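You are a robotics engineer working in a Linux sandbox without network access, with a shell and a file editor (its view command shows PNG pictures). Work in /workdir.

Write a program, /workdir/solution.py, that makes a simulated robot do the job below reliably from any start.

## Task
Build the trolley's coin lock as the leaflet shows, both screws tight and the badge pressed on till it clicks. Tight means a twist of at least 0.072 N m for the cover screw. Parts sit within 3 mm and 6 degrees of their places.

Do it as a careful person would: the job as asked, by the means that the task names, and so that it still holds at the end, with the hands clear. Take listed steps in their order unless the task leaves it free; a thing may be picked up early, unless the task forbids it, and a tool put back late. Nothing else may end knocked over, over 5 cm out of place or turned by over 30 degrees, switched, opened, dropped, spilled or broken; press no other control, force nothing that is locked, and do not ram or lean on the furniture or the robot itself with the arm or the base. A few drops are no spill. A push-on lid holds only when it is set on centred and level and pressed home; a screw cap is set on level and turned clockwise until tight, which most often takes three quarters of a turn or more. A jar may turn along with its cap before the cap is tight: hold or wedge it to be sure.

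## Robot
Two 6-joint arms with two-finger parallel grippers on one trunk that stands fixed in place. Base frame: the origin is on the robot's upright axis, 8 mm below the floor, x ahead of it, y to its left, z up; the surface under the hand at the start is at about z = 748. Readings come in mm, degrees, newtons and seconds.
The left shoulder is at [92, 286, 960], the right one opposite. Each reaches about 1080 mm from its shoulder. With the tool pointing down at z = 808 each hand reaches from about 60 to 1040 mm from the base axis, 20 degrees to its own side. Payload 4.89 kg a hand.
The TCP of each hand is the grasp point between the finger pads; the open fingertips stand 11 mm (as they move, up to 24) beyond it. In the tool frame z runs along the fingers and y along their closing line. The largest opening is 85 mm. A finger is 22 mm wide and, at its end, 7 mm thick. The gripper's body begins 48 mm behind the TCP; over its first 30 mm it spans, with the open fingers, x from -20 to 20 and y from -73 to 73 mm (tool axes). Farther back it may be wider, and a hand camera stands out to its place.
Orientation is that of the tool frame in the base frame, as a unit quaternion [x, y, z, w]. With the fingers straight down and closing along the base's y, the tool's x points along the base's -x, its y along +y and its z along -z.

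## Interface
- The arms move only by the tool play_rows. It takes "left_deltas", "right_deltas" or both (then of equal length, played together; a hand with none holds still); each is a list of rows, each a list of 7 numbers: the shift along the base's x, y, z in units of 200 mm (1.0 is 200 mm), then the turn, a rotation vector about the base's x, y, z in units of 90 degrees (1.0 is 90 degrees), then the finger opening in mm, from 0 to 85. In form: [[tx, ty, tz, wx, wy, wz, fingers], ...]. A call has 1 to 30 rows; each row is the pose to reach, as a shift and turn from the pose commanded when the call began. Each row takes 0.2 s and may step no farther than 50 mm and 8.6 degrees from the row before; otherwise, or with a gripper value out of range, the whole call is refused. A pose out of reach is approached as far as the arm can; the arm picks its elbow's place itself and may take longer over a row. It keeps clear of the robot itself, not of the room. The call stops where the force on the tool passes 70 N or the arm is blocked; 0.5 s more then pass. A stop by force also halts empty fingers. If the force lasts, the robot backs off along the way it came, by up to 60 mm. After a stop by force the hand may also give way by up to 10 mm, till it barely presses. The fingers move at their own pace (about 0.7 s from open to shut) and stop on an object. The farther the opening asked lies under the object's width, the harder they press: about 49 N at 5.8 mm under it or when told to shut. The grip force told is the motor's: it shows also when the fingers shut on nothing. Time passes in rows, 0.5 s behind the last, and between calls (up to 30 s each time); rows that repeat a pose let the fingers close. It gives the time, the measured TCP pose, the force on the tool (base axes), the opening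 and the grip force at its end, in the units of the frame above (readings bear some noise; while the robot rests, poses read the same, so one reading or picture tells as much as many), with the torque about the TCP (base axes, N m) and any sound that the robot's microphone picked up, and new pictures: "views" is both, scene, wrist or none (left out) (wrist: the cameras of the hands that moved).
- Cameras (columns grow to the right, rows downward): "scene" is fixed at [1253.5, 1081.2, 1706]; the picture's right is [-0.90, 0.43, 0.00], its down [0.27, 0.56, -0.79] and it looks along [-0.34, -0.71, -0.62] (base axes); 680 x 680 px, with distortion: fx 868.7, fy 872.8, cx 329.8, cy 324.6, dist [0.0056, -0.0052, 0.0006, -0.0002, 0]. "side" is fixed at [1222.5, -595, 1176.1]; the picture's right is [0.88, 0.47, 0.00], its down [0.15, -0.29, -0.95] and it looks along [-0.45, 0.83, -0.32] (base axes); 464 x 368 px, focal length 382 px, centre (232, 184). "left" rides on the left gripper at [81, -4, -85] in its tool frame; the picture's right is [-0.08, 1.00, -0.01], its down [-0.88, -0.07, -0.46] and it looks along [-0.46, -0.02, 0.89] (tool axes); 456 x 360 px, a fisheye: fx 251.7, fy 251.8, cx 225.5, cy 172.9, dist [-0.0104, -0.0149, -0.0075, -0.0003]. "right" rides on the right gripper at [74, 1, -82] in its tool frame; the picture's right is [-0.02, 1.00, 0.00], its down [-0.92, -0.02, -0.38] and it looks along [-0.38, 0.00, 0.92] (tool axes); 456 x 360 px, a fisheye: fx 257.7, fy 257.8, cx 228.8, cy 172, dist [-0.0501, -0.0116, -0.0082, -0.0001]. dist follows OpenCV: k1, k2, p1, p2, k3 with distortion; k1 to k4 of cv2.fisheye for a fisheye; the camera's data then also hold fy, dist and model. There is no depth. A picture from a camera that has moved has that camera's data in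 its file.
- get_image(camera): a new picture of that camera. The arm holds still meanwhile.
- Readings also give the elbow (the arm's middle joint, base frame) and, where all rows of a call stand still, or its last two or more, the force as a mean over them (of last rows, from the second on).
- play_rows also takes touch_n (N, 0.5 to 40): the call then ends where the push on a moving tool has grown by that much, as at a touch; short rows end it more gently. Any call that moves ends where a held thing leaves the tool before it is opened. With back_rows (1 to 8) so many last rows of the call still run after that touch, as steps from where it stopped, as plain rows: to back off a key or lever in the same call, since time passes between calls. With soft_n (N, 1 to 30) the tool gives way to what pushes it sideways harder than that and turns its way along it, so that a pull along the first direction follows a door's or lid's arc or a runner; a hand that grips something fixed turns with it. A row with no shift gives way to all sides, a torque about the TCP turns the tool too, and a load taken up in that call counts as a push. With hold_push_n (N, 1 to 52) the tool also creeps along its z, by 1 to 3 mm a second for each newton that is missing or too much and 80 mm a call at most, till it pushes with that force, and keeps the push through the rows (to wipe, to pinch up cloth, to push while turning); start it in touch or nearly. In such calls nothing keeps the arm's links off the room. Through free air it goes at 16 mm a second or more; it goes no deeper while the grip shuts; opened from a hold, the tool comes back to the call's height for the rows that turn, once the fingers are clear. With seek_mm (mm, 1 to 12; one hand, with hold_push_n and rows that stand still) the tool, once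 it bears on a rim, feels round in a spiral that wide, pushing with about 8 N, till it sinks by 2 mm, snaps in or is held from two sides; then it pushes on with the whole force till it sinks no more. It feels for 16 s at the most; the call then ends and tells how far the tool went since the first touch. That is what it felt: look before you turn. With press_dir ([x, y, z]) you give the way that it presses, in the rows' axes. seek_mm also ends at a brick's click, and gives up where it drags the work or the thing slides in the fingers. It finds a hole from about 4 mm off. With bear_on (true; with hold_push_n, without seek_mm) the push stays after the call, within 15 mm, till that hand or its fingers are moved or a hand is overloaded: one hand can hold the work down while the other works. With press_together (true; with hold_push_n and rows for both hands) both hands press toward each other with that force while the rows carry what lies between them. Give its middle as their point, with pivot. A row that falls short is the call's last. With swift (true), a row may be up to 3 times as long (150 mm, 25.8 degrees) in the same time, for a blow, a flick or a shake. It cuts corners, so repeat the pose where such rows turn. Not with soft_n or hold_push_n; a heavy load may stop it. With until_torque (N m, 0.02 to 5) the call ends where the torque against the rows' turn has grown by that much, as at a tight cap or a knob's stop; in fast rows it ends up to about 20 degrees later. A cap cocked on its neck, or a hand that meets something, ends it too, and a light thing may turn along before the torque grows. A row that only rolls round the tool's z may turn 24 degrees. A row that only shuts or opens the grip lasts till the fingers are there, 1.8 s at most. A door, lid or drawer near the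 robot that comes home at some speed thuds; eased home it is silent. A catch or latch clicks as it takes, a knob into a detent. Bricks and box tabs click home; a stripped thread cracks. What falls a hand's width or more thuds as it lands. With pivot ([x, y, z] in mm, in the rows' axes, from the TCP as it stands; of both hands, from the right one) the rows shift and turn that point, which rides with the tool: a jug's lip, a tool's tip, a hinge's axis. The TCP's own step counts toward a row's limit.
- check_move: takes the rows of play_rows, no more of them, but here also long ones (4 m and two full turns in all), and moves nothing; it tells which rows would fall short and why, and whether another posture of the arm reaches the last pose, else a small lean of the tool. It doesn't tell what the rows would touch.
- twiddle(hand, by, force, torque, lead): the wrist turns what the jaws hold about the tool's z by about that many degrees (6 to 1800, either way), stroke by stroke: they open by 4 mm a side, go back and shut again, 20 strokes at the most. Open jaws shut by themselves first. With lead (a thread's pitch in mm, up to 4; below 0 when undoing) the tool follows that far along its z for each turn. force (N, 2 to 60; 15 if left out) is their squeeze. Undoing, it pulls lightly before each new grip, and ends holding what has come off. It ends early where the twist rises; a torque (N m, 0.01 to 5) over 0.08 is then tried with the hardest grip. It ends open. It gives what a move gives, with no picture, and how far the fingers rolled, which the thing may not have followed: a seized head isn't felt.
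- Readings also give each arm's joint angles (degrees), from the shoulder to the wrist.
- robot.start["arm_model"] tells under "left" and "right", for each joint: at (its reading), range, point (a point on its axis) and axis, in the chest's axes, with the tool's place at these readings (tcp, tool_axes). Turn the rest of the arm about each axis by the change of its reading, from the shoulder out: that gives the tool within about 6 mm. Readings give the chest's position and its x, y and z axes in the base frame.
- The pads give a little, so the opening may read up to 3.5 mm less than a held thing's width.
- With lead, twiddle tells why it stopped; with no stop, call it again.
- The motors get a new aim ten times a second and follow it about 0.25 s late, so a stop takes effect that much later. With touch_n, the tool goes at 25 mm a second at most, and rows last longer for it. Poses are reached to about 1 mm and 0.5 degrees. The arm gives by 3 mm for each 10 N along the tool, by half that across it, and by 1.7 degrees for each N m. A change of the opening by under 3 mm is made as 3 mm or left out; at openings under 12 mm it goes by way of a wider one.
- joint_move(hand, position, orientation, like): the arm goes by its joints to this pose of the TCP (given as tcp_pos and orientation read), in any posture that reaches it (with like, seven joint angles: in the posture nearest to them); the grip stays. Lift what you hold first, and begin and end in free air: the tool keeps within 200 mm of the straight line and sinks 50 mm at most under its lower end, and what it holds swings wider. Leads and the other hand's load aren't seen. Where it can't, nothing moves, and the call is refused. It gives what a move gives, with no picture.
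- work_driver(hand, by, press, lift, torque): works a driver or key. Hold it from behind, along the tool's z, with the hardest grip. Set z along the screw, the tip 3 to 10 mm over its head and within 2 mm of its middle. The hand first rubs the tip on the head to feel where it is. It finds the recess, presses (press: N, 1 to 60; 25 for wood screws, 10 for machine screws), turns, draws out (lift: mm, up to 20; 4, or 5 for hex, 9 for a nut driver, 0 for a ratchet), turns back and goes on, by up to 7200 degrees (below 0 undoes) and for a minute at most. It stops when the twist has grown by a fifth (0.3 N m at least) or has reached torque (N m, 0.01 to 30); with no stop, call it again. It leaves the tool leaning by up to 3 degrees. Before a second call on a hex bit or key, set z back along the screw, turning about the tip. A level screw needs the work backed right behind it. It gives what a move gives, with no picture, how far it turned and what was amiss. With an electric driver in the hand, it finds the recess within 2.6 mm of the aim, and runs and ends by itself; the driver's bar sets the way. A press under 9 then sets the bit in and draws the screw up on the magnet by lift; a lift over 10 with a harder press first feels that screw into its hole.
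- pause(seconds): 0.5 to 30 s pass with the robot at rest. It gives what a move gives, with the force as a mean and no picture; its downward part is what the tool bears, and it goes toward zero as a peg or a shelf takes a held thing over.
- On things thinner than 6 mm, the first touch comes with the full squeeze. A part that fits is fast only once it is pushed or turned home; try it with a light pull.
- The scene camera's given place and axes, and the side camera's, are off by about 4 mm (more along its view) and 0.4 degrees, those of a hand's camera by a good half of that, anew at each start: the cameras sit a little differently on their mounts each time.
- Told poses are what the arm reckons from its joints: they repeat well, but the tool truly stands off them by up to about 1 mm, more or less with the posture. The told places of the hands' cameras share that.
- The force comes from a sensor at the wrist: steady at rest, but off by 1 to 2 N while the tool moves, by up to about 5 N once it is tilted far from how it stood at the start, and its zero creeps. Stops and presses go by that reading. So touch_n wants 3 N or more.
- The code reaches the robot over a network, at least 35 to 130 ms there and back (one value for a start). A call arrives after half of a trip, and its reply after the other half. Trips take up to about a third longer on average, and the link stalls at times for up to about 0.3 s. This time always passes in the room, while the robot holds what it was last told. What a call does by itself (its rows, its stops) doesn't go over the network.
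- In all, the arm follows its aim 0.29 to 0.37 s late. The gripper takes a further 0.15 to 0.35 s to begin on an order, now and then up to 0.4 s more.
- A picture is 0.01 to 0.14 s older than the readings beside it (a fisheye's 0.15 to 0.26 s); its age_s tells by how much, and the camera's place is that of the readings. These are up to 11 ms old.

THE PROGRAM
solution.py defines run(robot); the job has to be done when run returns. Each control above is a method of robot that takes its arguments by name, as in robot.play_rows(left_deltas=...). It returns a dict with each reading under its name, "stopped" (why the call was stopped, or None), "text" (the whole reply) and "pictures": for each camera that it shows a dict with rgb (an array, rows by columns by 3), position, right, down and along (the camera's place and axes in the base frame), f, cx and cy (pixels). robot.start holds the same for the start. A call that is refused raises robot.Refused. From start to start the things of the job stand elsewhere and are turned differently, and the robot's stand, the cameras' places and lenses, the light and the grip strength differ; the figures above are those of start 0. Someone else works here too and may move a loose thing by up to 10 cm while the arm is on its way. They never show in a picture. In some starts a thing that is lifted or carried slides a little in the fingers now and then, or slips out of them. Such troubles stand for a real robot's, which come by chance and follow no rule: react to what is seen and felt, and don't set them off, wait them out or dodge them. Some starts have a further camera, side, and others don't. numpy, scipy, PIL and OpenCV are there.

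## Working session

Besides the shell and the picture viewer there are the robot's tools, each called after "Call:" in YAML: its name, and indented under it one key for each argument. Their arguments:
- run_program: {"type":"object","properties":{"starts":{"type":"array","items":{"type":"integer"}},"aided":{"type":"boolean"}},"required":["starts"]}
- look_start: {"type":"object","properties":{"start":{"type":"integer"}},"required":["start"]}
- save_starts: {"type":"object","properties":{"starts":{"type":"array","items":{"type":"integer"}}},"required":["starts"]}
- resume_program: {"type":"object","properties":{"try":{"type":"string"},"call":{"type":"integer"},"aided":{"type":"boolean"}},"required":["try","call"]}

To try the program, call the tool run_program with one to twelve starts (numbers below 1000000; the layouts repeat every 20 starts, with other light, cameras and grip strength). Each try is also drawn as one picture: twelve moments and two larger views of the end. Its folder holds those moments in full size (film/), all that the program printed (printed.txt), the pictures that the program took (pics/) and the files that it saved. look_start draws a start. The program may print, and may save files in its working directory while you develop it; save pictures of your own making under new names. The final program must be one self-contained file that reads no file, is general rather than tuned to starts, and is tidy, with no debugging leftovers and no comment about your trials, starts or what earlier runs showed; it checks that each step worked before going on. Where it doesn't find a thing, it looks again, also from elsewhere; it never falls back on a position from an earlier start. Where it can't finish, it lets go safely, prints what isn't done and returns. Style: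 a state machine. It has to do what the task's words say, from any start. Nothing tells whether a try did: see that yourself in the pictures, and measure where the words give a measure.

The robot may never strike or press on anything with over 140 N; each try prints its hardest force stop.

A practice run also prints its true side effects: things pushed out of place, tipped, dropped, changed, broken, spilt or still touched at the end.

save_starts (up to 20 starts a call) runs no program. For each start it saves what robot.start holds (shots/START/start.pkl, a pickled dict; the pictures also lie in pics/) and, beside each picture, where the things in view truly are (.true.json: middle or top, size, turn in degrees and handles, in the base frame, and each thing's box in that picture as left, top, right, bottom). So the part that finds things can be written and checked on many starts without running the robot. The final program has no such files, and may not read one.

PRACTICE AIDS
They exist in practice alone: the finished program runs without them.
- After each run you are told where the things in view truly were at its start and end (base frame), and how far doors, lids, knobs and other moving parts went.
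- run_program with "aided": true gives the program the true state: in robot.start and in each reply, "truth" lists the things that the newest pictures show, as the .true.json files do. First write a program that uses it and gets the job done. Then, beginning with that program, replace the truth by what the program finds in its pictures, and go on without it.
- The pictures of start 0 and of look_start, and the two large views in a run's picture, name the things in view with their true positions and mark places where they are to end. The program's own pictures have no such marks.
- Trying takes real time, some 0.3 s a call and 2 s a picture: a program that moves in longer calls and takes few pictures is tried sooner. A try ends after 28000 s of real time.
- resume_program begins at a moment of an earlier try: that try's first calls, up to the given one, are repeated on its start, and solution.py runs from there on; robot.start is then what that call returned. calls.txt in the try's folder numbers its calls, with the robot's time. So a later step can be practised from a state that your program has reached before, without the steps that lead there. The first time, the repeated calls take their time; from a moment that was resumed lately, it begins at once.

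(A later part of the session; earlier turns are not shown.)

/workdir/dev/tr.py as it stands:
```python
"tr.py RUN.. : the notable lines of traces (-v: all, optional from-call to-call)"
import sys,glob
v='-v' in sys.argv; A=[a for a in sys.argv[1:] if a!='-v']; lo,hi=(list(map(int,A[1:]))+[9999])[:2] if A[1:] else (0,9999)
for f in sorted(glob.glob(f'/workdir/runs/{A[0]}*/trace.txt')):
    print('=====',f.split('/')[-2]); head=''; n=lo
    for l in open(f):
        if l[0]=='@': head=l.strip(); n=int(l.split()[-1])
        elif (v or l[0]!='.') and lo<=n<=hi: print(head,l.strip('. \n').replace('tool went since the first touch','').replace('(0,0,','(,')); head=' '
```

```bash
cd /workdir && python dev/tr.py 028 | head -200
```

```text
===== 028_start60
@seat buffer 126 lower (0.9,-0.2,31.2)(0.4,177.1,-0.1) F (0.3,-1.0,-0.1)
  > the left : [0.9, -0.6, 0.0]
  release (1.3,-0.6,34.4)(0.4,176.8,-1.1) F (-0.3,-0.5,0.5)
@seat buffer 146 lower (-0.6,0,30.8)(0.4,177.2,-0.3) F (0.3,-0.5,-0.2)
  > the left : [-1.4, 0.3, 0.0]
  release (-0.8,0.4,35.2)(0.4,177.0,1.9) F (1.4,-0.7,1.3)
@plan pawl 175 TROUBLE there is no way to take the pawl
@seek_part pawl 175 rummage [50, 51, 52] 0.80@[723   0 752]/1 0.53@[723   0 751]/89 0.51@[723   0 751]/91 true(0.7,0.3,0.8)y0t0
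@plan pawl 181 TROUBLE there is no way to take the pawl
@seek_part pawl 181 rummage [53, 54, 55] 0.80@[723   0 752]/1 0.52@[723   0 751]/91 0.52@[724   0 751]/89 true(0.6,0.2,0.6)y0t0
@plan pawl 187 TROUBLE there is no way to take the pawl
@seek_part pawl 187 rummage [56, 57, 58] 0.80@[723   0 752]/1 0.54@[724   0 751]/89 0.52@[724   0 751]/91 true(0.6,0.2,0.5)y0t0
@plan pawl 193 TROUBLE there is no way to take the pawl
@seek_part pawl 193 rummage [59, 60, 61] 0.79@[723   0 752]/1 0.53@[723   0 751]/91 0.50@[723   0 751]/90 true(0.6,0.1,0.7)y0t0
@plan pawl 199 TROUBLE there is no way to take the pawl
@seek_part pawl 199 rummage [62, 63, 64] 0.81@[723   0 752]/1 0.51@[722   0 751]/90 0.51@[722   0 751]/90 true(0.6,0,0.5)y0t0
@plan pawl 205 TROUBLE there is no way to take the pawl
@seek_part pawl 205 rummage [65, 66, 67] 0.81@[723   0 752]/1 0.49@[723   0 751]/89 0.48@[723   0 751]/90 true(0.7,0.2,0.9)y0t0
@plan pawl 211 TROUBLE there is no way to take the pawl
@seek_part pawl 211 rummage [68, 69, 70] 0.80@[724   0 752]/1 0.52@[724   0 751]/91 0.49@[724   0 751]/90 true(0.5,0.1,0.9)y0t0
@plan pawl 217 TROUBLE the pawl couldn't be brought to its place
@finish pawl 217 END calls 218 pics 71 t 450 real 562
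===== 028_start66
@approach slide 58 take right cost 82 [987 -87 770 -97  42  -5] (0, 0, 9) w 37.3/36 F 61.5 closer 0
@set_down slide 68 #24 load 0.86 CH (0,-0.4,-0.3)(0.1,-0.2,12.0) true(-0.1,0.5,1.3)y-0t0
@seat buffer 106 #33 housing 0.80 (1.0,0.4,1.3)
  lower (-1.5,0,31.6)(179.8,0,4.9) F (-0.7,0.2,1.5)
  > the left : [-0.2, -0.5, -3.7]
  release (-2.3,-0.2,35.8)(179.5,0,4.4) F (0.3,0.1,0.5)
@inspect buffer 132 #40 sits False 0.66 0.86 (3.3,-0.5,-0.7)(-2.7,-11.3,0) true(-0.9,0.4,-0.6)y-0t0
  TROUBLE the pawl buffer doesn't sit in its place
@plan pawl 154 TROUBLE there is no way to take the pawl
@seek_part pawl 154 rummage [46, 47, 48] 0.82@[ 886 -192  748]/1 0.48@[ 886 -193  749]/90 0.47@[ 886 -193  749]/90 true(0.2,-0.1,0.8)y-0t0
@plan pawl 161 TROUBLE there is no way to take the pawl
@seek_part pawl 161 rummage [49, 50, 51] 0.80@[ 885 -192  749]/1 0.46@[ 886 -194  750]/90 0.46@[ 886 -191  749]/90 true(0.5,0.1,0.1)y-0t0
@plan pawl 167 TROUBLE there is no way to take the pawl
@seek_part pawl 167 rummage [52, 53, 54] 0.76@[ 886 -192  749]/1 0.47@[ 886 -193  749]/90 0.46@[ 886 -193  749]/90 true(0.5,-0.4,0)y-0t0
@plan pawl 173 TROUBLE there is no way to take the pawl
@seek_part pawl 173 rummage [55, 56, 57] 0.82@[ 886 -192  749]/1 0.49@[ 887 -193  750]/90 0.44@[ 886 -191  749]/91 true(0.4,0,0.4)y-0t0
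@plan pawl 179 TROUBLE there is no way to take the pawl
@seek_part pawl 179 rummage [58, 59, 60] 0.77@[ 886 -192  748]/1 0.44@[ 886 -191  749]/89 0.44@[ 886 -193  750]/90 true(0.3,-0.2,0.5)y-0t0
@plan pawl 185 TROUBLE there is no way to take the pawl
@seek_part pawl 185 rummage [61, 62, 63] 0.81@[ 885 -192  749]/1 0.46@[ 886 -190  749]/91 0.46@[ 885 -193  750]/90 true(0.6,-0.1,0.1)y-0t0
@plan pawl 191 TROUBLE there is no way to take the pawl
@seek_part pawl 191 rummage [64, 65, 66] 0.81@[ 886 -192  748]/1 0.46@[ 886 -193  749]/90 0.45@[ 886 -193  749]/90 true(0.2,-0.2,1.0)y-0t0
@plan pawl 197 TROUBLE the pawl couldn't be brought to its place
@finish pawl 197 END calls 198 pics 67 t 397 real 499
===== 028_start67
@seat buffer 90 lower (-1.4,-0.1,30.3)(179.7,-0.1,5.3) F (-0.3,-0.2,1.1)
  > the left : [2.2, 0.1, -5.1]
  release (-0.5,0.5,35.6)(-178.1,0.1,-5.2) F (-0.5,-0.3,0.8)
@seat buffer 111 miss 116 (0.4,-0.3,-2.0) (-0.3,0,-0.3)
@plan pawl 158 TROUBLE there is no way to take the pawl
@seek_part pawl 158 rummage [46, 47, 48] 0.78@[ 817 -180  735]/0 0.51@[ 817 -181  735]/91 0.51@[ 817 -181  735]/89 true(0.3,0,0.6)y1t0
@plan pawl 164 TROUBLE there is no way to take the pawl
@seek_part pawl 164 rummage [49, 50, 51] 0.79@[ 817 -180  735]/0 0.53@[ 817 -182  736]/91 0.51@[ 818 -181  736]/90 true(0.1,0.1,0.7)y0t0
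@plan pawl 170 TROUBLE there is no way to take the pawl
@seek_part pawl 170 rummage [52, 53, 54] 0.78@[ 817 -180  736]/1 0.51@[ 819 -181  736]/90 0.50@[ 819 -181  736]/91 true(0.2,0,0.4)y0t0
@plan pawl 176 TROUBLE there is no way to take the pawl
@seek_part pawl 176 rummage [55, 56, 57] 0.78@[ 817 -180  736]/0 0.49@[ 819 -181  736]/91 0.49@[ 819 -181  735]/89 true(0.2,0.1,0.4)y0t0
@plan pawl 182 TROUBLE there is no way to take the pawl
@seek_part pawl 182 rummage [58, 59, 60] 0.78@[ 817 -180  735]/0 0.49@[ 816 -181  735]/89 0.49@[ 819 -181  736]/90 true(0.3,0.1,0.6)y0t0
@plan pawl 188 TROUBLE there is no way to take the pawl
@seek_part pawl 188 rummage [61, 62, 63] 0.80@[ 817 -180  736]/0 0.53@[ 817 -181  736]/89 0.50@[ 819 -181  736]/89 true(0.1,0,0.3)y-0t0
@plan pawl 194 TROUBLE there is no way to take the pawl
@seek_part pawl 194 rummage [64, 65, 66] 0.79@[ 817 -180  735]/0 0.52@[ 818 -181  735]/89 0.52@[ 818 -181  735]/91 true(0.1,-0.1,1.0)y0t0
@plan pawl 200 TROUBLE the pawl couldn't be brought to its place
@finish pawl 200 END calls 201 pics 67 t 438 real 560
===== 028_start70
@seat buffer 108 lower (0,-0.4,31.2)(-0.1,176.8,0.1) F (-0.2,0.3,1.0)
  > the left : [-1.1, 0.1, -3.8]
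  release (0,0.9,34.9)(0.1,176.8,0.5) F (0.8,-0.7,2.2)
@plan pawl 158 TROUBLE there is no way to take the pawl
@seek_part pawl 158 rummage [46, 47, 48] 0.78@[ 780 -239  743]/0 0.48@[ 783 -240  743]/91 0.46@[ 781 -237  743]/89 true(0.6,-0.2,1.9)y0t0
@plan pawl 164 TROUBLE there is no way to take the pawl
@seek_part pawl 164 rummage [49, 50, 51] 0.77@[ 780 -239  743]/0 0.40@[ 903 -220  743]/90 0.39@[ 780 -237  743]/89 true(0.7,-0.2,1.6)y0t0
@plan pawl 170 TROUBLE there is no way to take the pawl
@seek_part pawl 170 rummage [52, 53, 54] 0.79@[ 780 -239  743]/1 0.50@[ 780 -240  743]/91 0.43@[ 781 -237  743]/89 true(0.7,-0.2,1.6)y0t0
@plan pawl 176 TROUBLE there is no way to take the pawl
@seek_part pawl 176 rummage [55, 56, 57] 0.77@[ 780 -239  743]/0 0.48@[ 781 -240  743]/89 0.44@[ 781 -237  743]/89 true(0.6,-0.2,1.7)y0t0
@plan pawl 182 TROUBLE there is no way to take the pawl
@seek_part pawl 182 rummage [58, 59, 60] 0.74@[ 781 -239  743]/1 0.49@[ 780 -240  743]/91 0.49@[ 780 -240  743]/89 true(0.4,-0.1,2.3)y1t0
@plan pawl 188 TROUBLE there is no way to take the pawl
@seek_part pawl 188 rummage [61, 62, 63] 0.78@[ 780 -239  743]/0 0.45@[ 780 -240  743]/91 0.41@[ 781 -237  743]/91 true(0.8,-0.2,1.7)y0t0
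@plan pawl 195 TROUBLE there is no way to take the pawl
@seek_part pawl 195 rummage [64, 65, 66] 0.79@[ 780 -239  743]/1 0.50@[ 783 -240  743]/91 0.50@[ 780 -240  743]/90 true(0.5,-0.1,2.1)y0t0
@plan pawl 201 TROUBLE the pawl couldn't be brought to its place
@finish pawl 201 END calls 202 pics 67 t 423 real 527
===== 028_start72
@set_down anchor 49 TROUBLE the left arm has no clear route
@set_down anchor 49 TROUBLE the left arm has no clear route
@set_down anchor 49 TROUBLE the left arm has no clear route
@set_down anchor 49 TROUBLE the left arm has no clear route
@set_down anchor 49 TROUBLE the left arm has no clear route
@set_down anchor 49 TROUBLE the left arm has no clear route
@set_down anchor 49 TROUBLE the left arm has no clear route
@set_down anchor 49 TROUBLE the left arm has no clear route
@give_up anchor 49 > heard: click, click
  > stopped in row 30 (left hand): the force on the tool passed its limit at 84 N (the readings are from after the stop)
@finish anchor 52 > stopped in row 11 (left hand): the arm was blocked (hand on something outside)
  END calls 53 pics 20 t 170 real 344
===== 028_start75
@survey anchor 2 #16 housing 0.80 (-0.2,0.8,1.5)
@seat anchor 71 #23 housing 0.80 (-1.3,-1.3,-0.2)
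  lower (0.7,0.6,26.0)(0.4,-177.1,0.3) F (0.2,-0.3,0.6)
  > the right : [-0.6, -0.9, -4.0]
  release (1.1,-0.5,30.2)(0.4,-177.3,0.5) F (1.3,1.4,1.1)
@seat slide 91 lower (7.3,0,28.9)(179.9,-0.2,-0.5) F (0,0.8,1.2)
@seat buffer 115 lower (-0.8,0.3,31.5)(-0.5,176.9,0.2) F (-0.8,-0.8,0.6)
  > the left : [-0.7, -1.7, -0.3]
  release (-0.5,-0.1,35.0)(2.9,174.5,0.9) F (-12.3,7.2,8.4)
  miss 122 (0.6,-4.2,3.5) (0.2,0.2,-0.6)
@seat buffer 137 > stopped in row 11 (left hand): the held thing left the tool
  SLID 138 (-81.0,2.9,47.7) tilt 2 0
  TROUBLE what the left hand held slipped out
@seek_part buffer 138 rummage [39, 40, 41] 0.58@[750 -43 822]/4 0.51@[707 -69 824]/97 0.47@[794  44 751]/90 true(-3.8,-6.7,-11.8)y21t0
  rummage [42, 43, 44] 0.43@[706 -50 811]/80 0.35@[753 -55 825]/8 0.35@[ 709 -129  822]/87 true(40.4,0.4,-1.2)y-23t0
@approach buffer 150 #45 confirm lock cover 0.12 GONE (-7.8,-4.5,0)(,179.7)
  search cover[642 212]-23/0
@approach buffer 152 #47 confirm pawl buffer 0.51  (4.7,1.2,-0.2)
  #47 confirm pawl buffer 0.39 GONE (,0)
@seek_part buffer 157 rummage [48, 49, 50] 0.45@[790  50 751]/90 0.40@[745 -48 820]/5 0.37@[870  11 755]/0 true(-3.9,-96.8,-0.4)y49t90
  rummage [51, 52, 53] 0.39@[706 -51 812]/78 0.38@[ 717 -132  821]/91 0.37@[839 -59 755]/0 true(40.3,0.7,-2.1)y-26t0
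  rummage [54, 55, 56] 0.32@[878   1 755]/1 0.25@[ 856 -143  755]/0 0.24@[874  37 751]/90 true(-92.3,-47.8,-4.4)y-60t90
  rummage [57, 58, 59] 0.41@[660 246 751]/90 0.34@[666 244 751]/90 0.34@[666 244 751]/90 true(85.8,-296.4,58.5)y76t0
  rummage [60, 61, 62] 0.38@[ 841 -161  751]/90 0.30@[ 839 -179  756]/0 0.30@[ 851 -183  751]/90 true(-54.6,114.0,-0.4)y-37t90
@plan buffer 189 TROUBLE there is no way to take the pawl buffer
@seek_part buffer 189 rummage [63, 64, 65] 0.33@[892  -5 751]/90 0.28@[886  -4 751]/90 0.27@[692 163 755]/0 true(-106.5,-42.4,-0.4)y49t90
  rummage [66, 67, 68] 0.37@[888  -7 751]/90 0.34@[894  -8 751]/90 0.29@[817  41 752]/90 true(-102.4,-40.1,-0.4)y50t90
  rummage [69, 70, 71] 0.53@[697 -67 828]/11 0.47@[698 -66 822]/13 0.37@[751 -44 830]/16 true(48.7,16.8,-17.7)y8t0
@approach buffer 208 #72 confirm pawl buffer 0.53  (-0.7,1.6,-0.3)
  #73 confirm pawl buffer 0.32 GONE (-0.7,1.0,-0.2)
@seek_part buffer 212 rummage [74, 75, 76] 0.45@[749 -10 820]/88 0.45@[746 -48 822]/8 0.44@[749 -11 822]/87 true(-3.2,-39.9,-10.1)y-31t0
  rummage [77, 78, 79] 0.47@[754  43 755]/0 0.42@[801  12 816]/17 0.35@[ 709 -141  821]/106 true(31.8,-89.8,-4.4)y-6t90
  rummage [80, 81, 82] 0.29@[ 850 -182  751]/90 0.26@[ 862 -188  751]/90 0.26@[ 870 -191  751]/90 true(-63.8,135.2,-0.2)y65t90
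  rummage [83, 84, 85] 0.36@[889  -7 751]/90 0.28@[904  -9 751]/90 0.27@[818  41 752]/90 true(-102.7,-40.4,-0.4)y50t90
@approach buffer 238 #86 confirm pawl buffer 0.32 GONE (-1.2,3.8,0)
  search buffer MISSING
@seek_part buffer 240 rummage [87, 88, 89] 0.45@[704 -74 817]/76 0.43@[748 -46 821]/6 0.42@[704 -78 813]/76 true(42.5,24.3,-7.5)y-33t0
  rummage [90, 91, 92] 0.31@[751  49 751]/90 0.30@[751  49 751]/90 0.29@[872  10 756]/1 true(34.8,-95.8,-0.3)y46t90
  rummage [93, 94, 95] 0.46@[ 843 -152  751]/90 0.37@[697 -66 827]/2 0.37@[ 897 -163  751]/90 true(-56.7,105.2,-0.5)y-15t90
  rummage [96, 97, 98] 0.33@[883 101 752]/90 0.30@[878  66 751]/90 0.30@[885 109 752]/90 true(-97.3,-148.0,-0.7)y-39t90
@plan buffer 264 TROUBLE there is no way to take the pawl buffer
@seek_part buffer 264 > the right upper arm leant on something, up to 27 N
  miss 268 (0.6,0,-2.5) (-0.2,0.5,0.8)
  > the right upper arm leant on something, up to 29 N
  > the right upper arm leant on something, up to 14 N
  miss 271 (-0.9,0.4,2.9) (1.2,-0.5,0.6)
  rummage [99, 100, 101] 0.62@[755 -43 816]/92 0.61@[754 -39 811]/92 0.49@[748 -61 822]/80 true(-8.6,-6.8,-6.4)y60t0
@approach buffer 273 #102 confirm pawl buffer 0.53 GONE (0,2.6,-2.0)
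  search buffer[ 678 -103]83/90
@plan buffer 276 TROUBLE the pawl buffer couldn't be brought to its place
@finish buffer 276 END calls 278 pics 103 t 588 real 702
===== 028_start76
@approach anchor 38 take right cost 0 [ 837 -403  774  157    0    0] (0, 0, 11.5) w 27.9/16 F 0.0 closer 0
  TROUBLE the chain anchor wasn't gripped
@approach anchor 50 #19 confirm chain anchor 0.01 GONE (-0.2,-0.2,0)
  search anchor[ 740 -443]-30/0
@seat buffer 124 miss 129 (-0.1,0.4,-2.3) (0.1,0.2,-0.4)
@seat pawl 145 miss 150 (0.4,-0.3,-2.4) (0.3,0.3,0.2)
@plan pawl 154 TROUBLE there is no way to take the pawl
@seek_part pawl 154 rummage [45, 46, 47] 0.76@[ 738 -212  747]/0 0.38@[ 737 -213  747]/90 0.38@[ 737 -213  747]/90 true(0.3,-0.4,0.9)y-0t0
@plan pawl 160 TROUBLE there is no way to take the pawl
@seek_part pawl 160 rummage [48, 49, 50] 0.76@[ 738 -212  747]/0 0.41@[ 738 -213  746]/90 0.40@[ 738 -213  748]/90 true(0.2,-0.3,0.7)y-0t0
@plan pawl 166 TROUBLE there is no way to take the pawl
@seek_part pawl 166 rummage [51, 52, 53] 0.77@[ 738 -212  748]/1 0.40@[ 738 -213  747]/90 0.40@[ 738 -213  747]/91 true(0.3,-0.4,0.4)y-0t0
@plan pawl 172 TROUBLE there is no way to take the pawl
@seek_part pawl 172 rummage [54, 55, 56] 0.74@[ 738 -211  748]/1 0.39@[ 738 -213  748]/90 0.39@[ 738 -213  748]/90 true(0.1,-0.6,0.5)y-0t0
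@plan pawl 178 TROUBLE there is no way to take the pawl
@seek_part pawl 178 rummage [57, 58, 59] 0.77@[ 738 -212  747]/0 0.41@[ 738 -213  746]/90 0.40@[ 738 -213  746]/90 true(0.2,-0.3,0.6)y-0t0
@plan pawl 184 TROUBLE there is no way to take the pawl
@seek_part pawl 184 rummage [60, 61, 62] 0.76@[ 738 -212  747]/0 0.40@[ 738 -213  748]/90 0.39@[ 738 -213  748]/90 true(0.1,-0.4,0.7)y-0t0
@plan pawl 190 TROUBLE there is no way to take the pawl
@seek_part pawl 190 rummage [63, 64, 65] 0.77@[ 738 -212  747]/1 0.39@[ 737 -213  748]/90 0.38@[ 737 -213  748]/90 true(0.4,-0.4,0.6)y-0t0
@plan pawl 196 TROUBLE the pawl couldn't be brought to its place
@finish pawl 196 END calls 197 pics 66 t 409 real 499
===== 028_start81
@approach anchor 38 take right cost 77 [1019  -39  763  171   -7  -41] (0, 0, 9) w 17.2/16 F 51.4 closer 0
@set_down anchor 50 #19 load 0.63 CH (0,0.4,0.9)(0.3,3.0,-5.6) true(0.8,0.3,-0.4)y0t0
@seat anchor 71 lower (-0.8,-0.3,27.1)(0.5,179.9,-0.2) F (0.2,-0.1,-0.1)
  > the left : [-1.2, 0.5, 0.0]
  release (0,0.4,30.8)(0.3,179.0,0.3) F (0,-0.1,0.3)
@seat buffer 112 #33 load 0.42  (0,0.2,0.2)(0.1,0.2,0.2) true(0.4,-0.3,0.5)y0t0
  lower (-0.1,-0.1,31.1)(0.1,177.0,-0.5) F (0.3,0.4,-0.7)
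  > the left : [-0.8, -0.3, 0.0]
  release (-0.5,-0.3,34.4)(1.6,175.9,1.6) F (0.3,-0.1,0.1)
@plan pawl 141 TROUBLE there is no way to take the pawl
@seek_part pawl 141 rummage [41, 42, 43] 0.73@[937 -62 740]/1 0.46@[939 -64 740]/91 0.45@[936 -64 740]/89 true(0.3,1.3,0.1)y0t0
@plan pawl 147 TROUBLE there is no way to take the pawl
@seek_part pawl 147 rummage [44, 45, 46] 0.75@[937 -62 740]/2 0.50@[938 -63 740]/90 0.50@[938 -63 740]/90 true(0.4,1.2,0.1)y-0t0
@plan pawl 153 TROUBLE there is no way to take the pawl
@seek_part pawl 153 rummage [47, 48, 49] 0.74@[937 -62 740]/1 0.48@[939 -63 740]/90 0.48@[938 -63 740]/90 true(0.3,1.3,0.3)y1t0
@plan pawl 159 TROUBLE there is no way to take the pawl
@seek_part pawl 159 rummage [50, 51, 52] 0.80@[937 -62 739]/3 0.52@[938 -63 740]/91 0.42@[935 -61 740]/91 true(0.3,1.4,0.5)y0t0
@plan pawl 165 TROUBLE there is no way to take the pawl
@seek_part pawl 165 rummage [53, 54, 55] 0.74@[937 -62 740]/3 0.53@[938 -64 740]/89 0.46@[935 -61 740]/91 true(0.3,1.4,0.4)y-0t0
@plan pawl 171 TROUBLE there is no way to take the pawl
@seek_part pawl 171 rummage [56, 57, 58] 0.79@[937 -62 739]/3 0.51@[938 -63 740]/91 0.40@[938 -60 739]/89 true(0.3,1.3,0.7)y-0t0
@plan pawl 177 TROUBLE there is no way to take the pawlException ignored on flushing sys.stdout:
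BrokenPipeError: [Errno 32] Broken pipe
```

```bash
cd /workdir && wc -c src/*.py && cat src/_head.py src/a_geometry.py src/c_kinematics.py src/e_things.py
```

```text
  627 src/_head.py
 2455 src/a_geometry.py
 8041 src/b_shapes.py
 3878 src/c_kinematics.py
 9058 src/d_view.py
 6370 src/d_vsearch.py
 3641 src/e_things.py
 6200 src/f_room.py
 7119 src/g_arm.py
 5068 src/h_parts.py
 9653 src/i_grasps.py
11039 src/j_bench.py
 9105 src/k_hands.py
11443 src/m_job.py
93697 total
"""Builds the trolley's coin lock: seats its parts in the leaflet's order, tightens both screws and presses the badge on.

Things are found by fitting their edges to the pictures of the hand cameras, and seated by touch.
The class Job at the end is the state machine; all that stands before it serves its states.
"""

import contextlib
import copy
import functools
import itertools
import math
from dataclasses import dataclass, field, replace

import cv2
import numpy as np
from scipy import fft, ndimage
from scipy.sparse.csgraph import dijkstra
from scipy.spatial import cKDTree
from scipy.spatial.transform import Rotation
# ---------------------------------------------------------------------------
# Poses: 4 x 4 matrices, in mm and degrees
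# ---------------------------------------------------------------------------


def shift(x=0.0, y=0.0, z=0.0):
    pose = np.eye(4)
    pose[:3, 3] = x, y, z
    return pose


def turn(x=0.0, y=0.0, z=0.0):
    """The pose that turns by the rotation vector (x, y, z)."""
    pose = np.eye(4)
    pose[:3, :3] = cv2.Rodrigues(np.radians([float(x), float(y), float(z)]))[0]
    return pose


def level(x, y, z, yaw):
    return shift(x, y, z) @ turn(z=yaw)


def inverse(pose):
    result = np.eye(4)
    result[:3, :3] = pose[:3, :3].T
    result[:3, 3] = -pose[:3, 3] @ pose[:3, :3]
    return result


def carry(pose, points):
    """Points given in the pose's frame, in the frame that the pose is given in."""
    return np.asarray(points, float) @ pose[:3, :3].T + pose[:3, 3]


def rotation_of(pose):
    return Rotation.from_matrix(pose[:3, :3]).as_rotvec(degrees=True)


def yaw_of(pose):
    return math.degrees(math.atan2(pose[1, 0] - pose[0, 1], pose[0, 0] + pose[1, 1]))


def tilt_of(pose):
    return math.degrees(math.acos(min(1.0, max(-1.0, pose[2, 2]))))


def upright(pose, point=(0, 0, 0)):
    """The pose set upright about a point of its own."""
    return level(*carry(pose, point), yaw_of(pose)) @ shift(*np.negative(point))


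def wrap(angle, period=360.0):
    return (angle + period / 2) % period - period / 2


def norm(vectors):
    return np.linalg.norm(vectors, axis=-1)


def unit(vectors):
    vectors = np.asarray(vectors, float)
    return vectors / np.maximum(norm(vectors), 1e-12)[..., None]


DOWN = turn(y=180)


def tool_poses(stances):
    """The tool poses for rows of x, y, z, yaw and lean: pointing down, turned, then leant by a level rotation vector."""
    stances = np.asarray(stances, float).reshape(-1, 6)
    nothing = np.zeros(len(stances))
    leans, yaws = np.c_[stances[:, 4:], nothing], np.c_[nothing, nothing, stances[:, 3]]
    poses = np.tile(np.eye(4), (len(stances), 1, 1))
    poses[:, :3, :3] = (Rotation.from_rotvec(leans, degrees=True) * Rotation.from_rotvec(yaws, degrees=True)).as_matrix()
    poses[:, :3, 3] = stances[:, :3]
    return poses @ DOWN


def lean_of(tool):
    """The level rotation vector that leans a tool away from pointing down."""
    axis = tool[:3, 2]
    return unit([axis[1], -axis[0]]) * math.degrees(math.atan2(math.hypot(*axis[:2]), -axis[2]))
# ---------------------------------------------------------------------------
# An arm's kinematics and the room that it takes up
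# ---------------------------------------------------------------------------


class Linkage:
    """Closed-form kinematics of one arm with its elbow up, from the robot's own arm model."""

    JOINTS = [0, 1, 3, 4, 5, 6]

    def __init__(self, model, chest):
        points, axes = np.array(model["point"]), np.array(model["axis"])
        across = axes[1]
        self.base = points[0] + chest
        self.offsets = (points[[1, 3, 6]] - points[0]) @ across
        flat = points - np.outer(points @ across, across)
        self.upper, self.fore = norm(flat[3] - flat[1]), norm(flat[4] - flat[3])
        out = (points[6] - points[5]) @ axes[5]
        self.wrist = abs(out)
        self.hand = norm(np.array(model["tcp"]) - points[5] - out * axes[5])
        self.signs = np.sign([axes[0, 2], axes[6] @ np.array(model["tool_axes"])[2]])
        self.limits = np.array(model["range"])[self.JOINTS]

    def solve(self, tools):
        """For N tool poses: the reach to spare (mm), the joint angles, and balls that cover the links."""
        tools = np.asarray(tools).reshape(-1, 4, 4)
        along = tools[:, :3, 2]
        hub = tools[:, :3, 3] - self.hand * along - self.base
        radius = np.maximum(norm(hub[:, :2]), abs(self.offsets[2]) + 1)
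        heading = np.arctan2(hub[:, 1], hub[:, 0]) - np.arcsin(self.offsets[2] / radius)
        out = np.stack([np.cos(heading), np.sin(heading), 0 * heading], 1)
        across = np.stack([-np.sin(heading), np.cos(heading), 0 * heading], 1)
        link = unit(np.cross(along, across))
        wrist = hub - self.wrist * link
        far, high = (wrist * out).sum(1), wrist[:, 2]
        span = np.hypot(far, high)
        bend = np.arccos(np.clip((span**2 - self.upper**2 - self.fore**2) / (2 * self.upper * self.fore), -1, 1))
        lift = np.arctan2(far, high) - np.arctan2(self.fore * np.sin(bend), self.upper + self.fore * np.cos(bend))
        pitch = np.arctan2(link[:, 2], (link * out).sum(1))
        swing = np.arccos(np.clip((along * across).sum(1) * np.sign(self.offsets[2]), -1, 1))
        roll = np.arctan2((link * tools[:, :3, 1]).sum(1), -(link * tools[:, :3, 0]).sum(1))
        joints = np.degrees(
            np.stack([heading * self.signs[0], lift, bend, lift + bend + pitch, swing, roll * self.signs[1]], 1))
        to_limit = np.minimum(joints - self.limits[:, 0], self.limits[:, 1] - joints).min(1)
        spare = np.minimum(self.upper + self.fore - span, 4 * to_limit)

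        elbow = self.upper * (out * np.sin(lift)[:, None] + np.outer(np.cos(lift), [0, 0, 1]))
        first, second, third = (offset * across for offset in self.offsets)
        side = np.sign(self.offsets[2]) * across
        tip = elbow + (wrist - third - elbow) * (1 + 13 / self.fore)
        bars = [(first + 24 * side + 0.5 * elbow, first + 24 * side + elbow, 6, 64),
                (first - 24 * side + 0.5 * elbow, first - 24 * side + elbow, 6, 64),
                (elbow + 0.5 * first, elbow + second, 3, 58), (elbow + second, tip + second, 16, 59),
                (wrist - third + second, wrist, 5, 48), (wrist - 4 * link, hub, 5, 58),
                (hub + 25 * along, hub + 120 * along, 5, 46)]
        centres = np.concatenate([np.linspace(a, b, n, axis=1) for a, b, n, _ in bars], 1) + self.base
        radii = np.concatenate([[r] * n for _, _, n, r in bars])
        return spare, joints, centres, radii

    def stance(self, tool):
        """A tool pose as a row for tool_poses, with the yaw counted the way that the wrist turns to it."""
        lean, joints = lean_of(tool), self.solve(tool)[1][0]
        rough = joints[0] * self.signs[0] - joints[5] * self.signs[1]
        return np.r_[tool[:3, 3], rough + wrap(yaw_of(turn(*-lean) @ tool @ DOWN) - rough), lean]
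# ---------------------------------------------------------------------------
# The things of the job. A part's frame is the one it has in the lock:
# x toward the drawer, z up, with the origin on its underside.
# ---------------------------------------------------------------------------

SIDES = (1, -1)
FLOOR_HEIGHT = 60.0
POCKET_DEPTH = 5.0


def rounded_square(half, radius):
    angles = np.radians([90 * k + a for k in range(4) for a in np.linspace(1, 89, 5)])
    ring = np.stack([np.cos(angles), np.sin(angles)], 1)
    return np.sign(ring) * (half - radius) + radius * ring


HOUSING = Shape(
    [solid(oblong(0, 0, 124.8, 66.8), -12.8, 0)]
    + [solid(box(x0, x1, side * y, side * 33.4), 0, 3.5)
       for side in SIDES for x0, x1, y in ((-62.4, 62.4, 29.4), (-62.4, -58.4, 7), (58.4, 62.4, 17))]
    + [solid(disc(-2, side * 12.5, 4), 0, 14) for side in SIDES]
    + [hollow(oblong(17, side * 20, 5.1, 5.1), -9, 0) for side in SIDES]
    + [hollow(oblong(*pocket), -POCKET_DEPTH, 0) for pocket in (
        (-44, 0, 12.8, 16.8), (-12, 0, 36.8, 10.8), (33, 0, 36.8, 18.8), (-24, 21.2, 8.6, 8.6), (-24, -21.2, 8.6, 8.6))])
ANCHOR = Shape([solid(oblong(0, 0, 12, 16), 0, 15), solid(box(-19.7, -5, -3.75, 3.75), 6.5, 10),
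                solid(disc(-24, 0, 12.7), 7.4, 9.4), hollow(disc(-24, 0, 8), 7.4, 9.4)],
               tint=(-0.14, 0.31), bevel=0.7, spacing=1)
SLIDE = Shape([solid(oblong(0, 0, 36, 10), 0, 15)], [(oblong(x, 0, 2, 7.7), 15) for x in (-8, 8)], bevel=1.2, spacing=1)
BUFFER = Shape([solid(disc(0, 0, 8), 0, 16)], tint=(0.42, 0.19), bevel=1.5, spacing=1)
PAWL = Shape([solid(disc(0, 0, 12), 0, 10.4), solid([[0, -3.7], [0, 3.7], [-27, 3], [-30, 0], [-27, -3]], 0, 10.4),
              hollow(disc(0, 0, 4.6), 0, 10.4)], tint=(0.36, 0.39), bevel=0.3, spacing=1)
PLATE = Shape([solid(box(-30, -5.7, -15.4, 15.4), 0, 1.4), solid(oblong(0, 0, 11.4, 35.4), 0, 1.4),
               solid(box(-26, -2, -1, 1), 1.4, 9.5)] + [hollow(disc(0, side * 12.5, 5.6), 0, 1.4) for side in SIDES],
              spacing=1)
DRAWER = Shape([solid(oblong(0, 0, 36, 18), 0, 5), solid(box(-19.5, 41.1, -13.9, 13.9), 5, 14.6),
                hollow(disc(26.1, 0, 24.5, 36), 12.5, 14.6)], tint=(0.59, 0.04))
COVER = Shape([solid(oblong(0, 0, 116, 58), 0, 24), solid(oblong(-26, 0, 31.2, 41.3), 24, 27),
               hollow(oblong(-26, 0, 24.7, 34.6), 24, 27), hollow(box(50, 58, -15.7, 15.7), 0, 10.4)]
              + [hollow(disc(17, side * 20, 5.9), 0, 24) for side in SIDES], tint=(-0.33, -0.29))
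SCREW = Shape([solid(disc(0, 0, 4.9), 1.5, 30), solid(disc(0, 0, 9), 30, 33)], bevel=0.7, spacing=1)
ARROW = np.array([[-8, -1.4], [0.4, -1.4], [0.4, -4.7], [8.6, 0], [0.4, 4.7], [0.4, 1.4], [-8, 1.4]]) + [0, 8.3]
BADGE = Shape([solid(oblong(0, 0, 24, 34), 0, 11)], [(disc(0, -5.8, 15.4), 11), (disc(0, -5.8, 11.5), 11), (ARROW, 11)],
              tint=(0.35, 0.42), bevel=0.7, spacing=1)
STRIP = Shape([solid(box(-15, 15, -20, 63), 0, 17), solid(box(-15, 15, 63, 155), 0, 7.8)]
              + [hollow(oblong(0, y, size, size), 3, 17) for y, size in ((0, 5.5), (45, 5.5), (90, 9.4), (135, 9.4))])
CROSS = np.concatenate([np.array([[5.2, -1.3], [5.2, 1.3], [1.3, 1.3]]) @ turn(z=-90 * k)[:2, :2] for k in range(4)])
DRIVER = Shape([solid(rounded_square(20.4, 5), 116, 217.5), solid(disc(0, 0, 5), 4, 116)], [(CROSS, 220.7)],
               tint=(0.68, 0.03))
PAD = Shape([solid(np.r_[rounded_square(10.85, 4)[:10] - [0, 10.85], [[-10.85, -37], [10.85, -37]]], -3.25, 3.25)])
LEAFLET_SLOPE = turn(y=60)


def leaflet_shape(width):
    return Shape([solid(box(-0.707 * width, 0, -width / 2, width / 2), -1, 0)], spacing=6, cell=2)
```

```bash
cd /workdir && cat src/f_room.py src/g_arm.py src/h_parts.py
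```

```text
# ---------------------------------------------------------------------------
# The gripper's bulk, the obstacles, and routes between them
# ---------------------------------------------------------------------------

PAD_HALF_WIDTH = 11.0
WIDEST = 85.0
LINK_MARGIN = 7.0
REACH_MARGIN = 4.0


def fingertip(opening):
    """How far the fingertips stand beyond the TCP."""
    return math.sqrt(57.5**2 - (opening / 2 - 5.5) ** 2) - 33


def gripper_balls(opening, camera):
    """Rows of x, y, z and radius, in the tool's frame, that cover the gripper and its camera."""
    gap, tip = opening / 2, fingertip(opening)
    finger = [(x, gap + y, tip - 1, 1) for x in np.linspace(-10, 10, 6) for y in (1, 6.5)]
    finger += [(x, gap + 3.7, tip - back, 4.5) for x in (-7, 7) for back in (6, 12, 19, 27, 35)]
    finger += [(x, gap + 9, tip - back, 4.5) for x in (-4, 4) for back in (9, 17, 26, 35)]
    finger += [(x, y, z, 11) for x in (-6, 6) for y, z in np.linspace((gap + 19, tip - 49), (58 + gap / 10, -84), 5)]
    finger += [(x, gap + 8, tip - 46, 9) for x in (-11, 11)] + [(0, 24, -70, 26), (0, 30, -95, 28)]
    body = [(0, 0, -70, 26), (-43, 0, -95, 23), (-43, 0, -110, 23), (50, 0, -108, 20), (*(camera + [5, 0, -13]), 25)]
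    return np.array(finger + [(x, -y, z, radius) for x, y, z, radius in finger] + body)


def crate(pose, low, high):
    """An obstacle: a box given by two corners in a pose's frame."""
    low, high = np.asarray(low, float), np.asarray(high, float)
    return inverse(pose @ shift(*(low + high) / 2)), np.abs(high - low) / 2


def crates_for(shape, pose, margin=0.0):
    return [crate(pose, np.r_[outline.min(0), low] - margin, np.r_[outline.max(0), high] + margin)
            for outline, low, high, adds in shape.prisms if adds]


def gaps_to(crates, centres, radii, enough=40.0):
    """For each of N sets of balls, the smallest gap to any of the boxes."""
    gaps = np.full(len(centres), enough)
    middles = centres.mean(1)
    spans = (norm(centres - middles[:, None]) + radii).max(1)
    for into, half in crates:
        near = norm(np.maximum(np.abs(carry(into, middles)) - half, 0)) < spans + enough
        outside = np.abs(carry(into, centres[near])) - half
        distance = norm(np.maximum(outside, 0)) + np.minimum(outside.max(-1), 0)
        gaps[near] = np.minimum(gaps[near], (distance - radii).min(1))
    return gaps


def clearances(linkage, tools, balls, crates):
    """For each tool pose, the gap that the arm and the balls on its tool leave; below zero it is unfit."""
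    tools = np.asarray(tools).reshape(-1, 4, 4)
    spare, _, centres, radii = linkage.solve(tools)
    gaps = np.where(spare < REACH_MARGIN, spare - REACH_MARGIN - 100, 100.0)
    fit_so_far = gaps > 0
    gaps[fit_so_far] = gaps_to(crates, centres[fit_so_far], radii + LINK_MARGIN)
    fit_so_far = gaps > -30
    riders = np.einsum("nij,bj->nbi", tools[fit_so_far, :3, :3], balls[:, :3]) + tools[fit_so_far, None, :3, 3]
    gaps[fit_so_far] = np.minimum(gaps[fit_so_far], gaps_to(crates, riders, balls[:, 3]))
    return gaps


STANCE_WEIGHTS = np.array([1, 1, 1, 1.7, 4, 4])


def find_route(linkage, start, goal, balls, crates):
    """Stances that lead from one tool pose to another clear of the crates, or None."""
    ends = np.array([linkage.stance(start), linkage.stance(goal)])
    end_gaps = clearances(linkage, [start, goal], balls, crates)
    nodes = [*ends]
    for end in ends:
        inward = unit(linkage.base[:2] - end[:2])
        for rise, back, yaw, lean in itertools.product((0, 30, 70, 130, 200, 300), (-50, 0, 35, 100, 220), ends[:, 3], (1, 0)):
            nodes.append(np.r_[end[:2] + back * inward, min(end[2] + rise, max(end[2], 1180)), yaw, lean * end[4:]])
    nodes = np.r_[ends, np.unique(np.round(nodes[2:]), axis=0)]
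    node_gaps = np.r_[np.inf, np.inf, clearances(linkage, tool_poses(nodes[2:]), balls, crates)]
    lengths = norm((nodes[:, None] - nodes) * STANCE_WEIGHTS)

    def passable(a, b, margin):
        stances = np.linspace(nodes[a], nodes[b], 2 + int(lengths[a, b] / 10))
        to_ends = norm((stances[:, None] - ends) * STANCE_WEIGHTS)
        needed = np.minimum(margin, (end_gaps - 1.5 + 0.15 * np.maximum(to_ends - 30, 0)).min(1))
        return all((clearances(linkage, tool_poses(stances[pick]), balls, crates) >= needed[pick]).all()
                   for pick in (slice(1, None, 4), slice(None)))

    for margin in (15, 6, 0):
        free = node_gaps >= margin
        costs = (lengths + 60) * np.outer(free, free)
        for _ in range(400):
            before = dijkstra(costs, indices=1, return_predecessors=True)[1]
            if before[0] < 0:
                break
            route = [0]
            while route[-1] != 1:
                route.append(before[route[-1]])
            shut = next((leg for leg in zip(route, route[1:]) if not passable(*leg, margin)), None)
            if shut is None:
                return nodes[route]
            costs[shut] = costs[shut[::-1]] = 0
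    return None


def find_viewpoint(linkage, camera, target, distance, like, balls, crates):
    """A tool pose, oriented about like another, from which the camera looks down on a point; or None."""
    out, liked = unit(target[:2] - linkage.base[:2]), linkage.stance(like)
    heading = math.degrees(math.atan2(out[1], out[0]))
    stances = np.array([liked] + [(0, 0, 0, heading + yaw, lean * out[1], -lean * out[0])
                                  for yaw in range(-170, 171, 17) for lean in (-12, 0, 10, 20, 30, 40)])
    turns, found = tool_poses(stances)[:, :3, :3], []
    for angle, stretch in itertools.product((5, 20, 35), (1, 1.25, 1.6)):
        ray, tools = turn(y=-angle)[:3, 2], tool_poses(stances)
        tools[:, :3, 3] = target - turns @ (camera + ray * distance * stretch)
        gaps = clearances(linkage, tools, balls, crates)
        costs = (np.degrees(np.arccos(np.clip(-turns[:, 2] @ ray, -1, 1))) + 60 * (stretch - 1) + np.maximum(0, 10 - gaps)
                 + 0.3 * np.abs(stances[:, 3] - liked[3]) + 0.6 * norm(stances[:, 4:] - liked[4:]))
        found += list(zip(costs[gaps > 2], tools[gaps > 2]))
    return min(found, key=lambda entry: entry[0], default=(0, None))[1]
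# ---------------------------------------------------------------------------
# Driving one arm
# ---------------------------------------------------------------------------

ROWS_PER_CALL = 30
ROW_STEP = 42.0
ROW_TURN = 8.0


class Trouble(Exception):
    """A step didn't work out."""


class Slipped(Trouble):
    """The held thing has left the fingers."""


def gripper_crates(opening):
    """Boxes, as corners in the tool's frame, of what the hand's camera sees of its own gripper."""
    gap, tip = opening / 2, fingertip(opening)
    finger = [((-11.7, gap - 0.3, tip - 39), (11.7, gap + 8.5, tip + 0.8)),
              ((-9, gap, tip - 39), (9, gap + 15, tip - 3)),
              ((-21, gap - 3, -75), (21, gap + 33, tip - 36)), ((-21, 0, -110), (21, 76, -46))]
    return [(np.multiply(low, (1, side, 1)), np.multiply(high, (1, side, 1))) for low, high in finger for side in SIDES]


def camera_shift(views):
    """How far a hand's camera sits off its told place, judged by the finger pads, and the support for that."""
    of_pad = [view.within(view.tool @ shift(0, side * (view.width / 2 + 3.55), fingertip(view.width)) @ turn(x=90))
              for view in views for side in SIDES]
    for view in of_pad:
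        view.blinds = []
    guesses = [shift(*offset) for offset in itertools.product((-3, 0, 3), repeat=3)]
    pose, support = best_fit(PAD, guesses, of_pad, (4, 4, 4, 0.01, 0.01, 0.01))
    return shift(*-pose[:3, 3] @ of_pad[0].pose[:3, :3]), support


def camera_turn(shape, guess, views):
    """How a hand's camera has to be turned about its TCP for all its views to agree on a thing's pose."""
    pivot, values = (inverse(views[0].pose) @ views[0].tool)[:3, 3], np.zeros(9)

    def turn_at(trial):
        return nudged(np.eye(4), [0, 0, 0, *trial[6:]], pivot)

    def seen_at(view, trial):
        return view.pose @ inverse(view.pose @ turn_at(trial)) @ nudged(guess, trial)

    def errors_at(trial):
        return np.concatenate([match.errors(seen_at(match.view, trial)) for match in matches])

    for reach in (4, 3, 2, 1.5, 1.5):
        matches = [EdgeMatch(view, shape, seen_at(view, values), reach) for view in views]
        weights = np.concatenate([match.share * match.strength for match in matches])
        values = settle(errors_at, values, np.array([4, 4, 4, 0.01, 0.01, 2, 0.1, 0.1, 0.1]), weights, 0.7 * reach)
    return turn_at(values)


class Arm:
    """One arm with its gripper and camera. readings is shared by both arms and holds the newest reply."""

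    def __init__(self, robot, hand, readings):
        self.robot, self.hand, self.readings = robot, hand, readings
        self.linkage = Linkage(readings["arm_model"][hand], np.array(readings["chest position"], float))
        self.aim, self.opening = self.tool, WIDEST
        self.mount = inverse(self.tool) @ View(self.picture()).told
        self.side = np.sign(self.linkage.base[1])
        self.correction, self.sounds = np.eye(4), ""

    def reading(self, name):
        return np.array(self.readings[f"{self.hand}_{name}"], float)

    @property
    def tool(self):
        pose = shift(*self.reading("tcp_pos"))
        pose[:3, :3] = Rotation.from_quat(self.reading("orientation")).as_matrix()
        return pose

    @property
    def width(self):
        return float(np.clip(self.reading("grip_width"), 0, WIDEST))

    def balls(self, opening=None):
        return gripper_balls(self.width if opening is None else opening, self.mount[:3, 3])

    def call(self, control, **arguments):
        """Runs a control of the robot. Returns why it stopped, or an empty text."""
        reply = getattr(self.robot, control)(**arguments)
        self.readings.update(reply)
        self.sounds += str(reply.get("heard") or "")
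        stopped = reply["stopped"] or ""
        if "left the tool" in stopped:
            self.aim = self.tool
            raise Slipped(f"what the {self.hand} hand held slipped out")
        return stopped

    def play(self, poses, **options):
        """Plays tool poses as rows. Returns why the arm fell short of the last one, or an empty text."""
        if norm(self.aim[:3, 3] - self.tool[:3, 3]) > 6:
            self.aim = self.tool
        for first in range(0, len(poses), ROWS_PER_CALL):
            chunk, back = poses[first:first + ROWS_PER_CALL], inverse(self.aim)
            rows = [np.r_[(pose[:3, 3] - self.aim[:3, 3]) / 200, rotation_of(pose @ back) / 90, self.opening].tolist()
                    for pose in chunk]
            stopped = self.call("play_rows", **{f"{self.hand}_deltas": rows}, **options)
            cramped = "out of reach" in self.readings["text"]
            self.aim = self.tool if stopped or cramped or "hold_push_n" in options else chunk[-1]
            if stopped or cramped and norm(self.aim[:3, 3] - chunk[-1][:3, 3]) > 4:
                return stopped or "out of reach"
        return ""

    def rest(self, rows=2, **options):
        return self.play([self.aim] * rows, **options)

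    def grip(self, opening):
        self.opening = float(np.clip(opening, 0, WIDEST))
        self.rest(3)

    def follow(self, stances, step=ROW_STEP):
        """Goes through the stances in straight legs, coming to rest at each."""
        poses = []
        for start, end in zip(stances, stances[1:]):
            way = end - start
            count = 1 + int(1.5 * max(norm(way[:3]) / step, (abs(way[3]) + norm(way[4:])) / ROW_TURN))
            parts = np.r_[np.arange(1, count + 1) / count, 1]
            poses += list(tool_poses(start + np.outer(parts**2 * (3 - 2 * parts), way)))
        short = self.play(poses + poses[-1:])
        if short:
            raise Trouble(f"the {self.hand} arm was stopped ({short})")
        miss = inverse(self.aim) @ self.tool
        if norm(miss[:3, 3]) > 1.4 or norm(rotation_of(miss)) > 1:
            wanted, self.aim = self.aim, self.tool
            self.play([wanted] * 3)

    def move(self, pose, step=ROW_STEP):
        self.follow([self.linkage.stance(self.aim), self.linkage.stance(pose)], step)

    def feel(self, pose, force=4.0, step=1.5):
        """Creeps straight toward the place of a pose. Tells whether the tool met something on the way."""
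        start, way = self.aim, pose[:3, 3] - self.aim[:3, 3]
        count = 1 + int(norm(way) / step)
        stopped = self.play([shift(*way * k / count) @ start for k in range(1, count + 1)], touch_n=force)
        if "row's line" in stopped:
            self.aim = shift(*unit(way) * (unit(way) @ (self.tool - start)[:3, 3])) @ start
        return bool(stopped)

    def picture(self):
        return self.robot.get_image(camera=self.hand)["pictures"][self.hand]

    def correct(self, correction, views):
        """Takes up a correction of the camera's place, also for views already taken."""
        self.correction = correction
        for view in views:
            view.pose = view.told @ correction

    def look(self):
        view = View(self.picture(), self.correction, [crate(self.tool, *ends) for ends in gripper_crates(self.width)])
        view.tool, view.width = self.tool, self.width
        return view
# ---------------------------------------------------------------------------
# The kinds of part, how the fingers may hold them, and the leaflet's steps
# ---------------------------------------------------------------------------

STANDING = np.eye(4)
LOWEST_TIPS = 0.7


@dataclass(frozen=True)
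class Hold:
    """A patch of a part for the pads. They close along y at yaw 0 and reach down to the height tips."""

    point: tuple
    yaw: float
    width: float
    tips: float
    cost: float = 0.0
    squeeze: float = 7.0
    most_lean: float = 90.0

    def closing(self, pose):
        """The direction in which the pads close, for a pose of the part."""
        return (pose @ turn(z=self.yaw))[:3, 1]

    def suits(self, rest, lean):
        return abs(self.closing(rest)[2]) < 0.2 and abs(lean) <= self.most_lean

    def grasp(self, flip, lean, rest=STANDING):
        """The tool's pose in the part's frame, leant about the closing line; rest is how the part lies."""
        point, (x, y, _) = carry(rest, self.point), self.closing(rest)
        depth, angle = point[2] - (LOWEST_TIPS if tilt_of(rest) else self.tips), math.radians(abs(lean))
        inset = min(PAD_HALF_WIDTH, 0.4 * depth / max(math.sin(angle), 1e-6))
        behind = min((depth - inset * math.sin(angle)) / math.cos(angle), 22)
        on_pad = shift(math.copysign(PAD_HALF_WIDTH - inset, -lean), 0, fingertip(self.width) - behind)
        return inverse(rest) @ level(*point, math.degrees(math.atan2(-x, y)) + flip) @ turn(y=lean) @ DOWN @ inverse(on_pad)


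@dataclass(eq=False)
class Kind:
    """A kind of part.

    holds serve to seat it, other_holds only to shift it or set it upright. It looks the same turned by any of
    its turns, and may come to lie with any of ups pointing up. It enters its seat at the height entry, which
    for a threaded one is a pin or a narrow hole. It may stand askew by sway degrees. Seen in the fingers, a
    change of its pose counts only where it passes the blur given for that shift or turn.
    """

    name: str
    shape: Shape
    holds: list
    other_holds: list = field(default_factory=list)
    turns: tuple = (0,)
    ups: tuple = ()
    entry: float = POCKET_DEPTH
    threaded: bool = False
    sway: float = 0.01
    blur: tuple = (2, 2, 1.8, 6, 6, 3)

    def rests(self):
        return [STANDING, *map(self.shape.resting, self.ups)]


ANY_WAY = tuple(range(0, 180, 15))
FRONT, BACK, LEFT, RIGHT, UNDERSIDE = (1, 0, 0), (-1, 0, 0), (0, 1, 0), (0, -1, 0), (0, 0, -1)
CHAIN_ANCHOR = Kind(
    "chain anchor", ANCHOR, [Hold((0, 0, 11.5), 0, 16, 6.5)],
    [Hold((0, 0, 9), 0, 16, 2.5), Hold((-12, 0, 8.4), 90, 36, 2.5, 15), Hold((-24, 0, 8.4), 0, 12.7, 2.5, 40)],
    ups=(LEFT, RIGHT, BACK, UNDERSIDE))
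LOCKING_SLIDE = Kind(
    "locking slide", SLIDE, [Hold((-7, 0, 11.5), 0, 10, 6.5)],
    [Hold((x, 0, 9), 0, 10, 2.5, abs(x) / 2) for x in (-12, 0, 12)] + [Hold((0, 0, 9), 90, 36, 2.5)], (0, 180), (LEFT,))
PAWL_BUFFER = Kind(
    "pawl buffer", BUFFER, [Hold((0, 0, 13.5), 0, 8, 10)], turns=ANY_WAY, ups=(FRONT,), blur=(2, 2, 2.5, 6, 8, 90))
LOCK_PAWL = Kind(
    "pawl", PAWL, [Hold((-12, side * 7, 8), 90, 36, 4, squeeze=3, most_lean=6) for side in SIDES],
    [Hold((-12, 0, 6.5), 90, 36, 2.5, squeeze=3), Hold((0, 0, 6.5), 0, 12, 2.5), Hold((-18, 0, 6.5), 0, 7, 2.5)],
    ups=((0.11, 1, 0), (0.11, -1, 0)), entry=16, threaded=True, blur=(2, 2, 1.8, 6, 6, 1.5))
GUIDE_PLATE = Kind(
    "guide plate", PLATE, [Hold((-15, 0, 7), 0, 2, 3.4)], ups=((0, 0.47, -0.88), (0, -0.47, -0.88)), entry=6)
COIN_DRAWER = Kind(
    "coin drawer", DRAWER, [Hold((5, 0, 11.5), 0, 28, 6.5)],
    [Hold((x, 0, 10), 0, 28, 2.5, abs(x - 8) / 2) for x in (-8, 10, 28)] + [Hold((10.8, 0, 10), 90, 61, 2.5)],
    ups=(LEFT, RIGHT, UNDERSIDE))
LOCK_COVER = Kind(
    "lock cover", COVER, [Hold((x, 0, 17), 0, 58, 6, abs(x) / 3) for x in (0, -15, 15, -30, 30, 42)],
    [Hold((x, 0, 15), 0, 58, 3, abs(x) / 3) for x in (-42, 42)], ups=(UNDERSIDE,), entry=20)
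COVER_SCREW = Kind(
    "cover screw", SCREW, [Hold((0, 0, 31.5), 0, 8.7, 26.5)], turns=ANY_WAY, ups=((1, 0, 0.08),),
    entry=24.5, threaded=True, sway=3, blur=(2, 2, 1.8, 2, 3, 90))
COIN_BADGE = Kind(
    "coin badge", BADGE, [Hold((0, 0, 8.5), 0, 34, 5), Hold((0, 0, 8.5), 90, 24, 5)],
    [Hold((0, 0, 7), 0, 34, 2.5), Hold((0, 0, 7), 90, 24, 2.5)], ups=(FRONT, BACK, UNDERSIDE))
SCREWDRIVER = Kind(
    "screwdriver", DRIVER, [Hold((0, 0, 185), 0, 45, 163, squeeze=45)], turns=(0, 180),
    entry=64, threaded=True, sway=1, blur=(0, 0, 0, 0, 0, 90))

SCREW_HEAD = (0, 0, 33)
STEPS = [(CHAIN_ANCHOR, shift(-44, 0, -POCKET_DEPTH)), (LOCKING_SLIDE, shift(-12, 0, -POCKET_DEPTH)),
         *[(PAWL_BUFFER, shift(-24, side * 21.2, -POCKET_DEPTH)) for side in SIDES],
         *[(LOCK_PAWL, shift(-2, side * 12.5, 0)) for side in SIDES],
         (GUIDE_PLATE, shift(-2, 0, 10.4)), (COIN_DRAWER, shift(33, 0, -POCKET_DEPTH)), (LOCK_COVER, shift()),
         *[(COVER_SCREW, shift(17, side * 20, -0.5)) for side in SIDES], (COIN_BADGE, shift(-26, 0, 24))]
```

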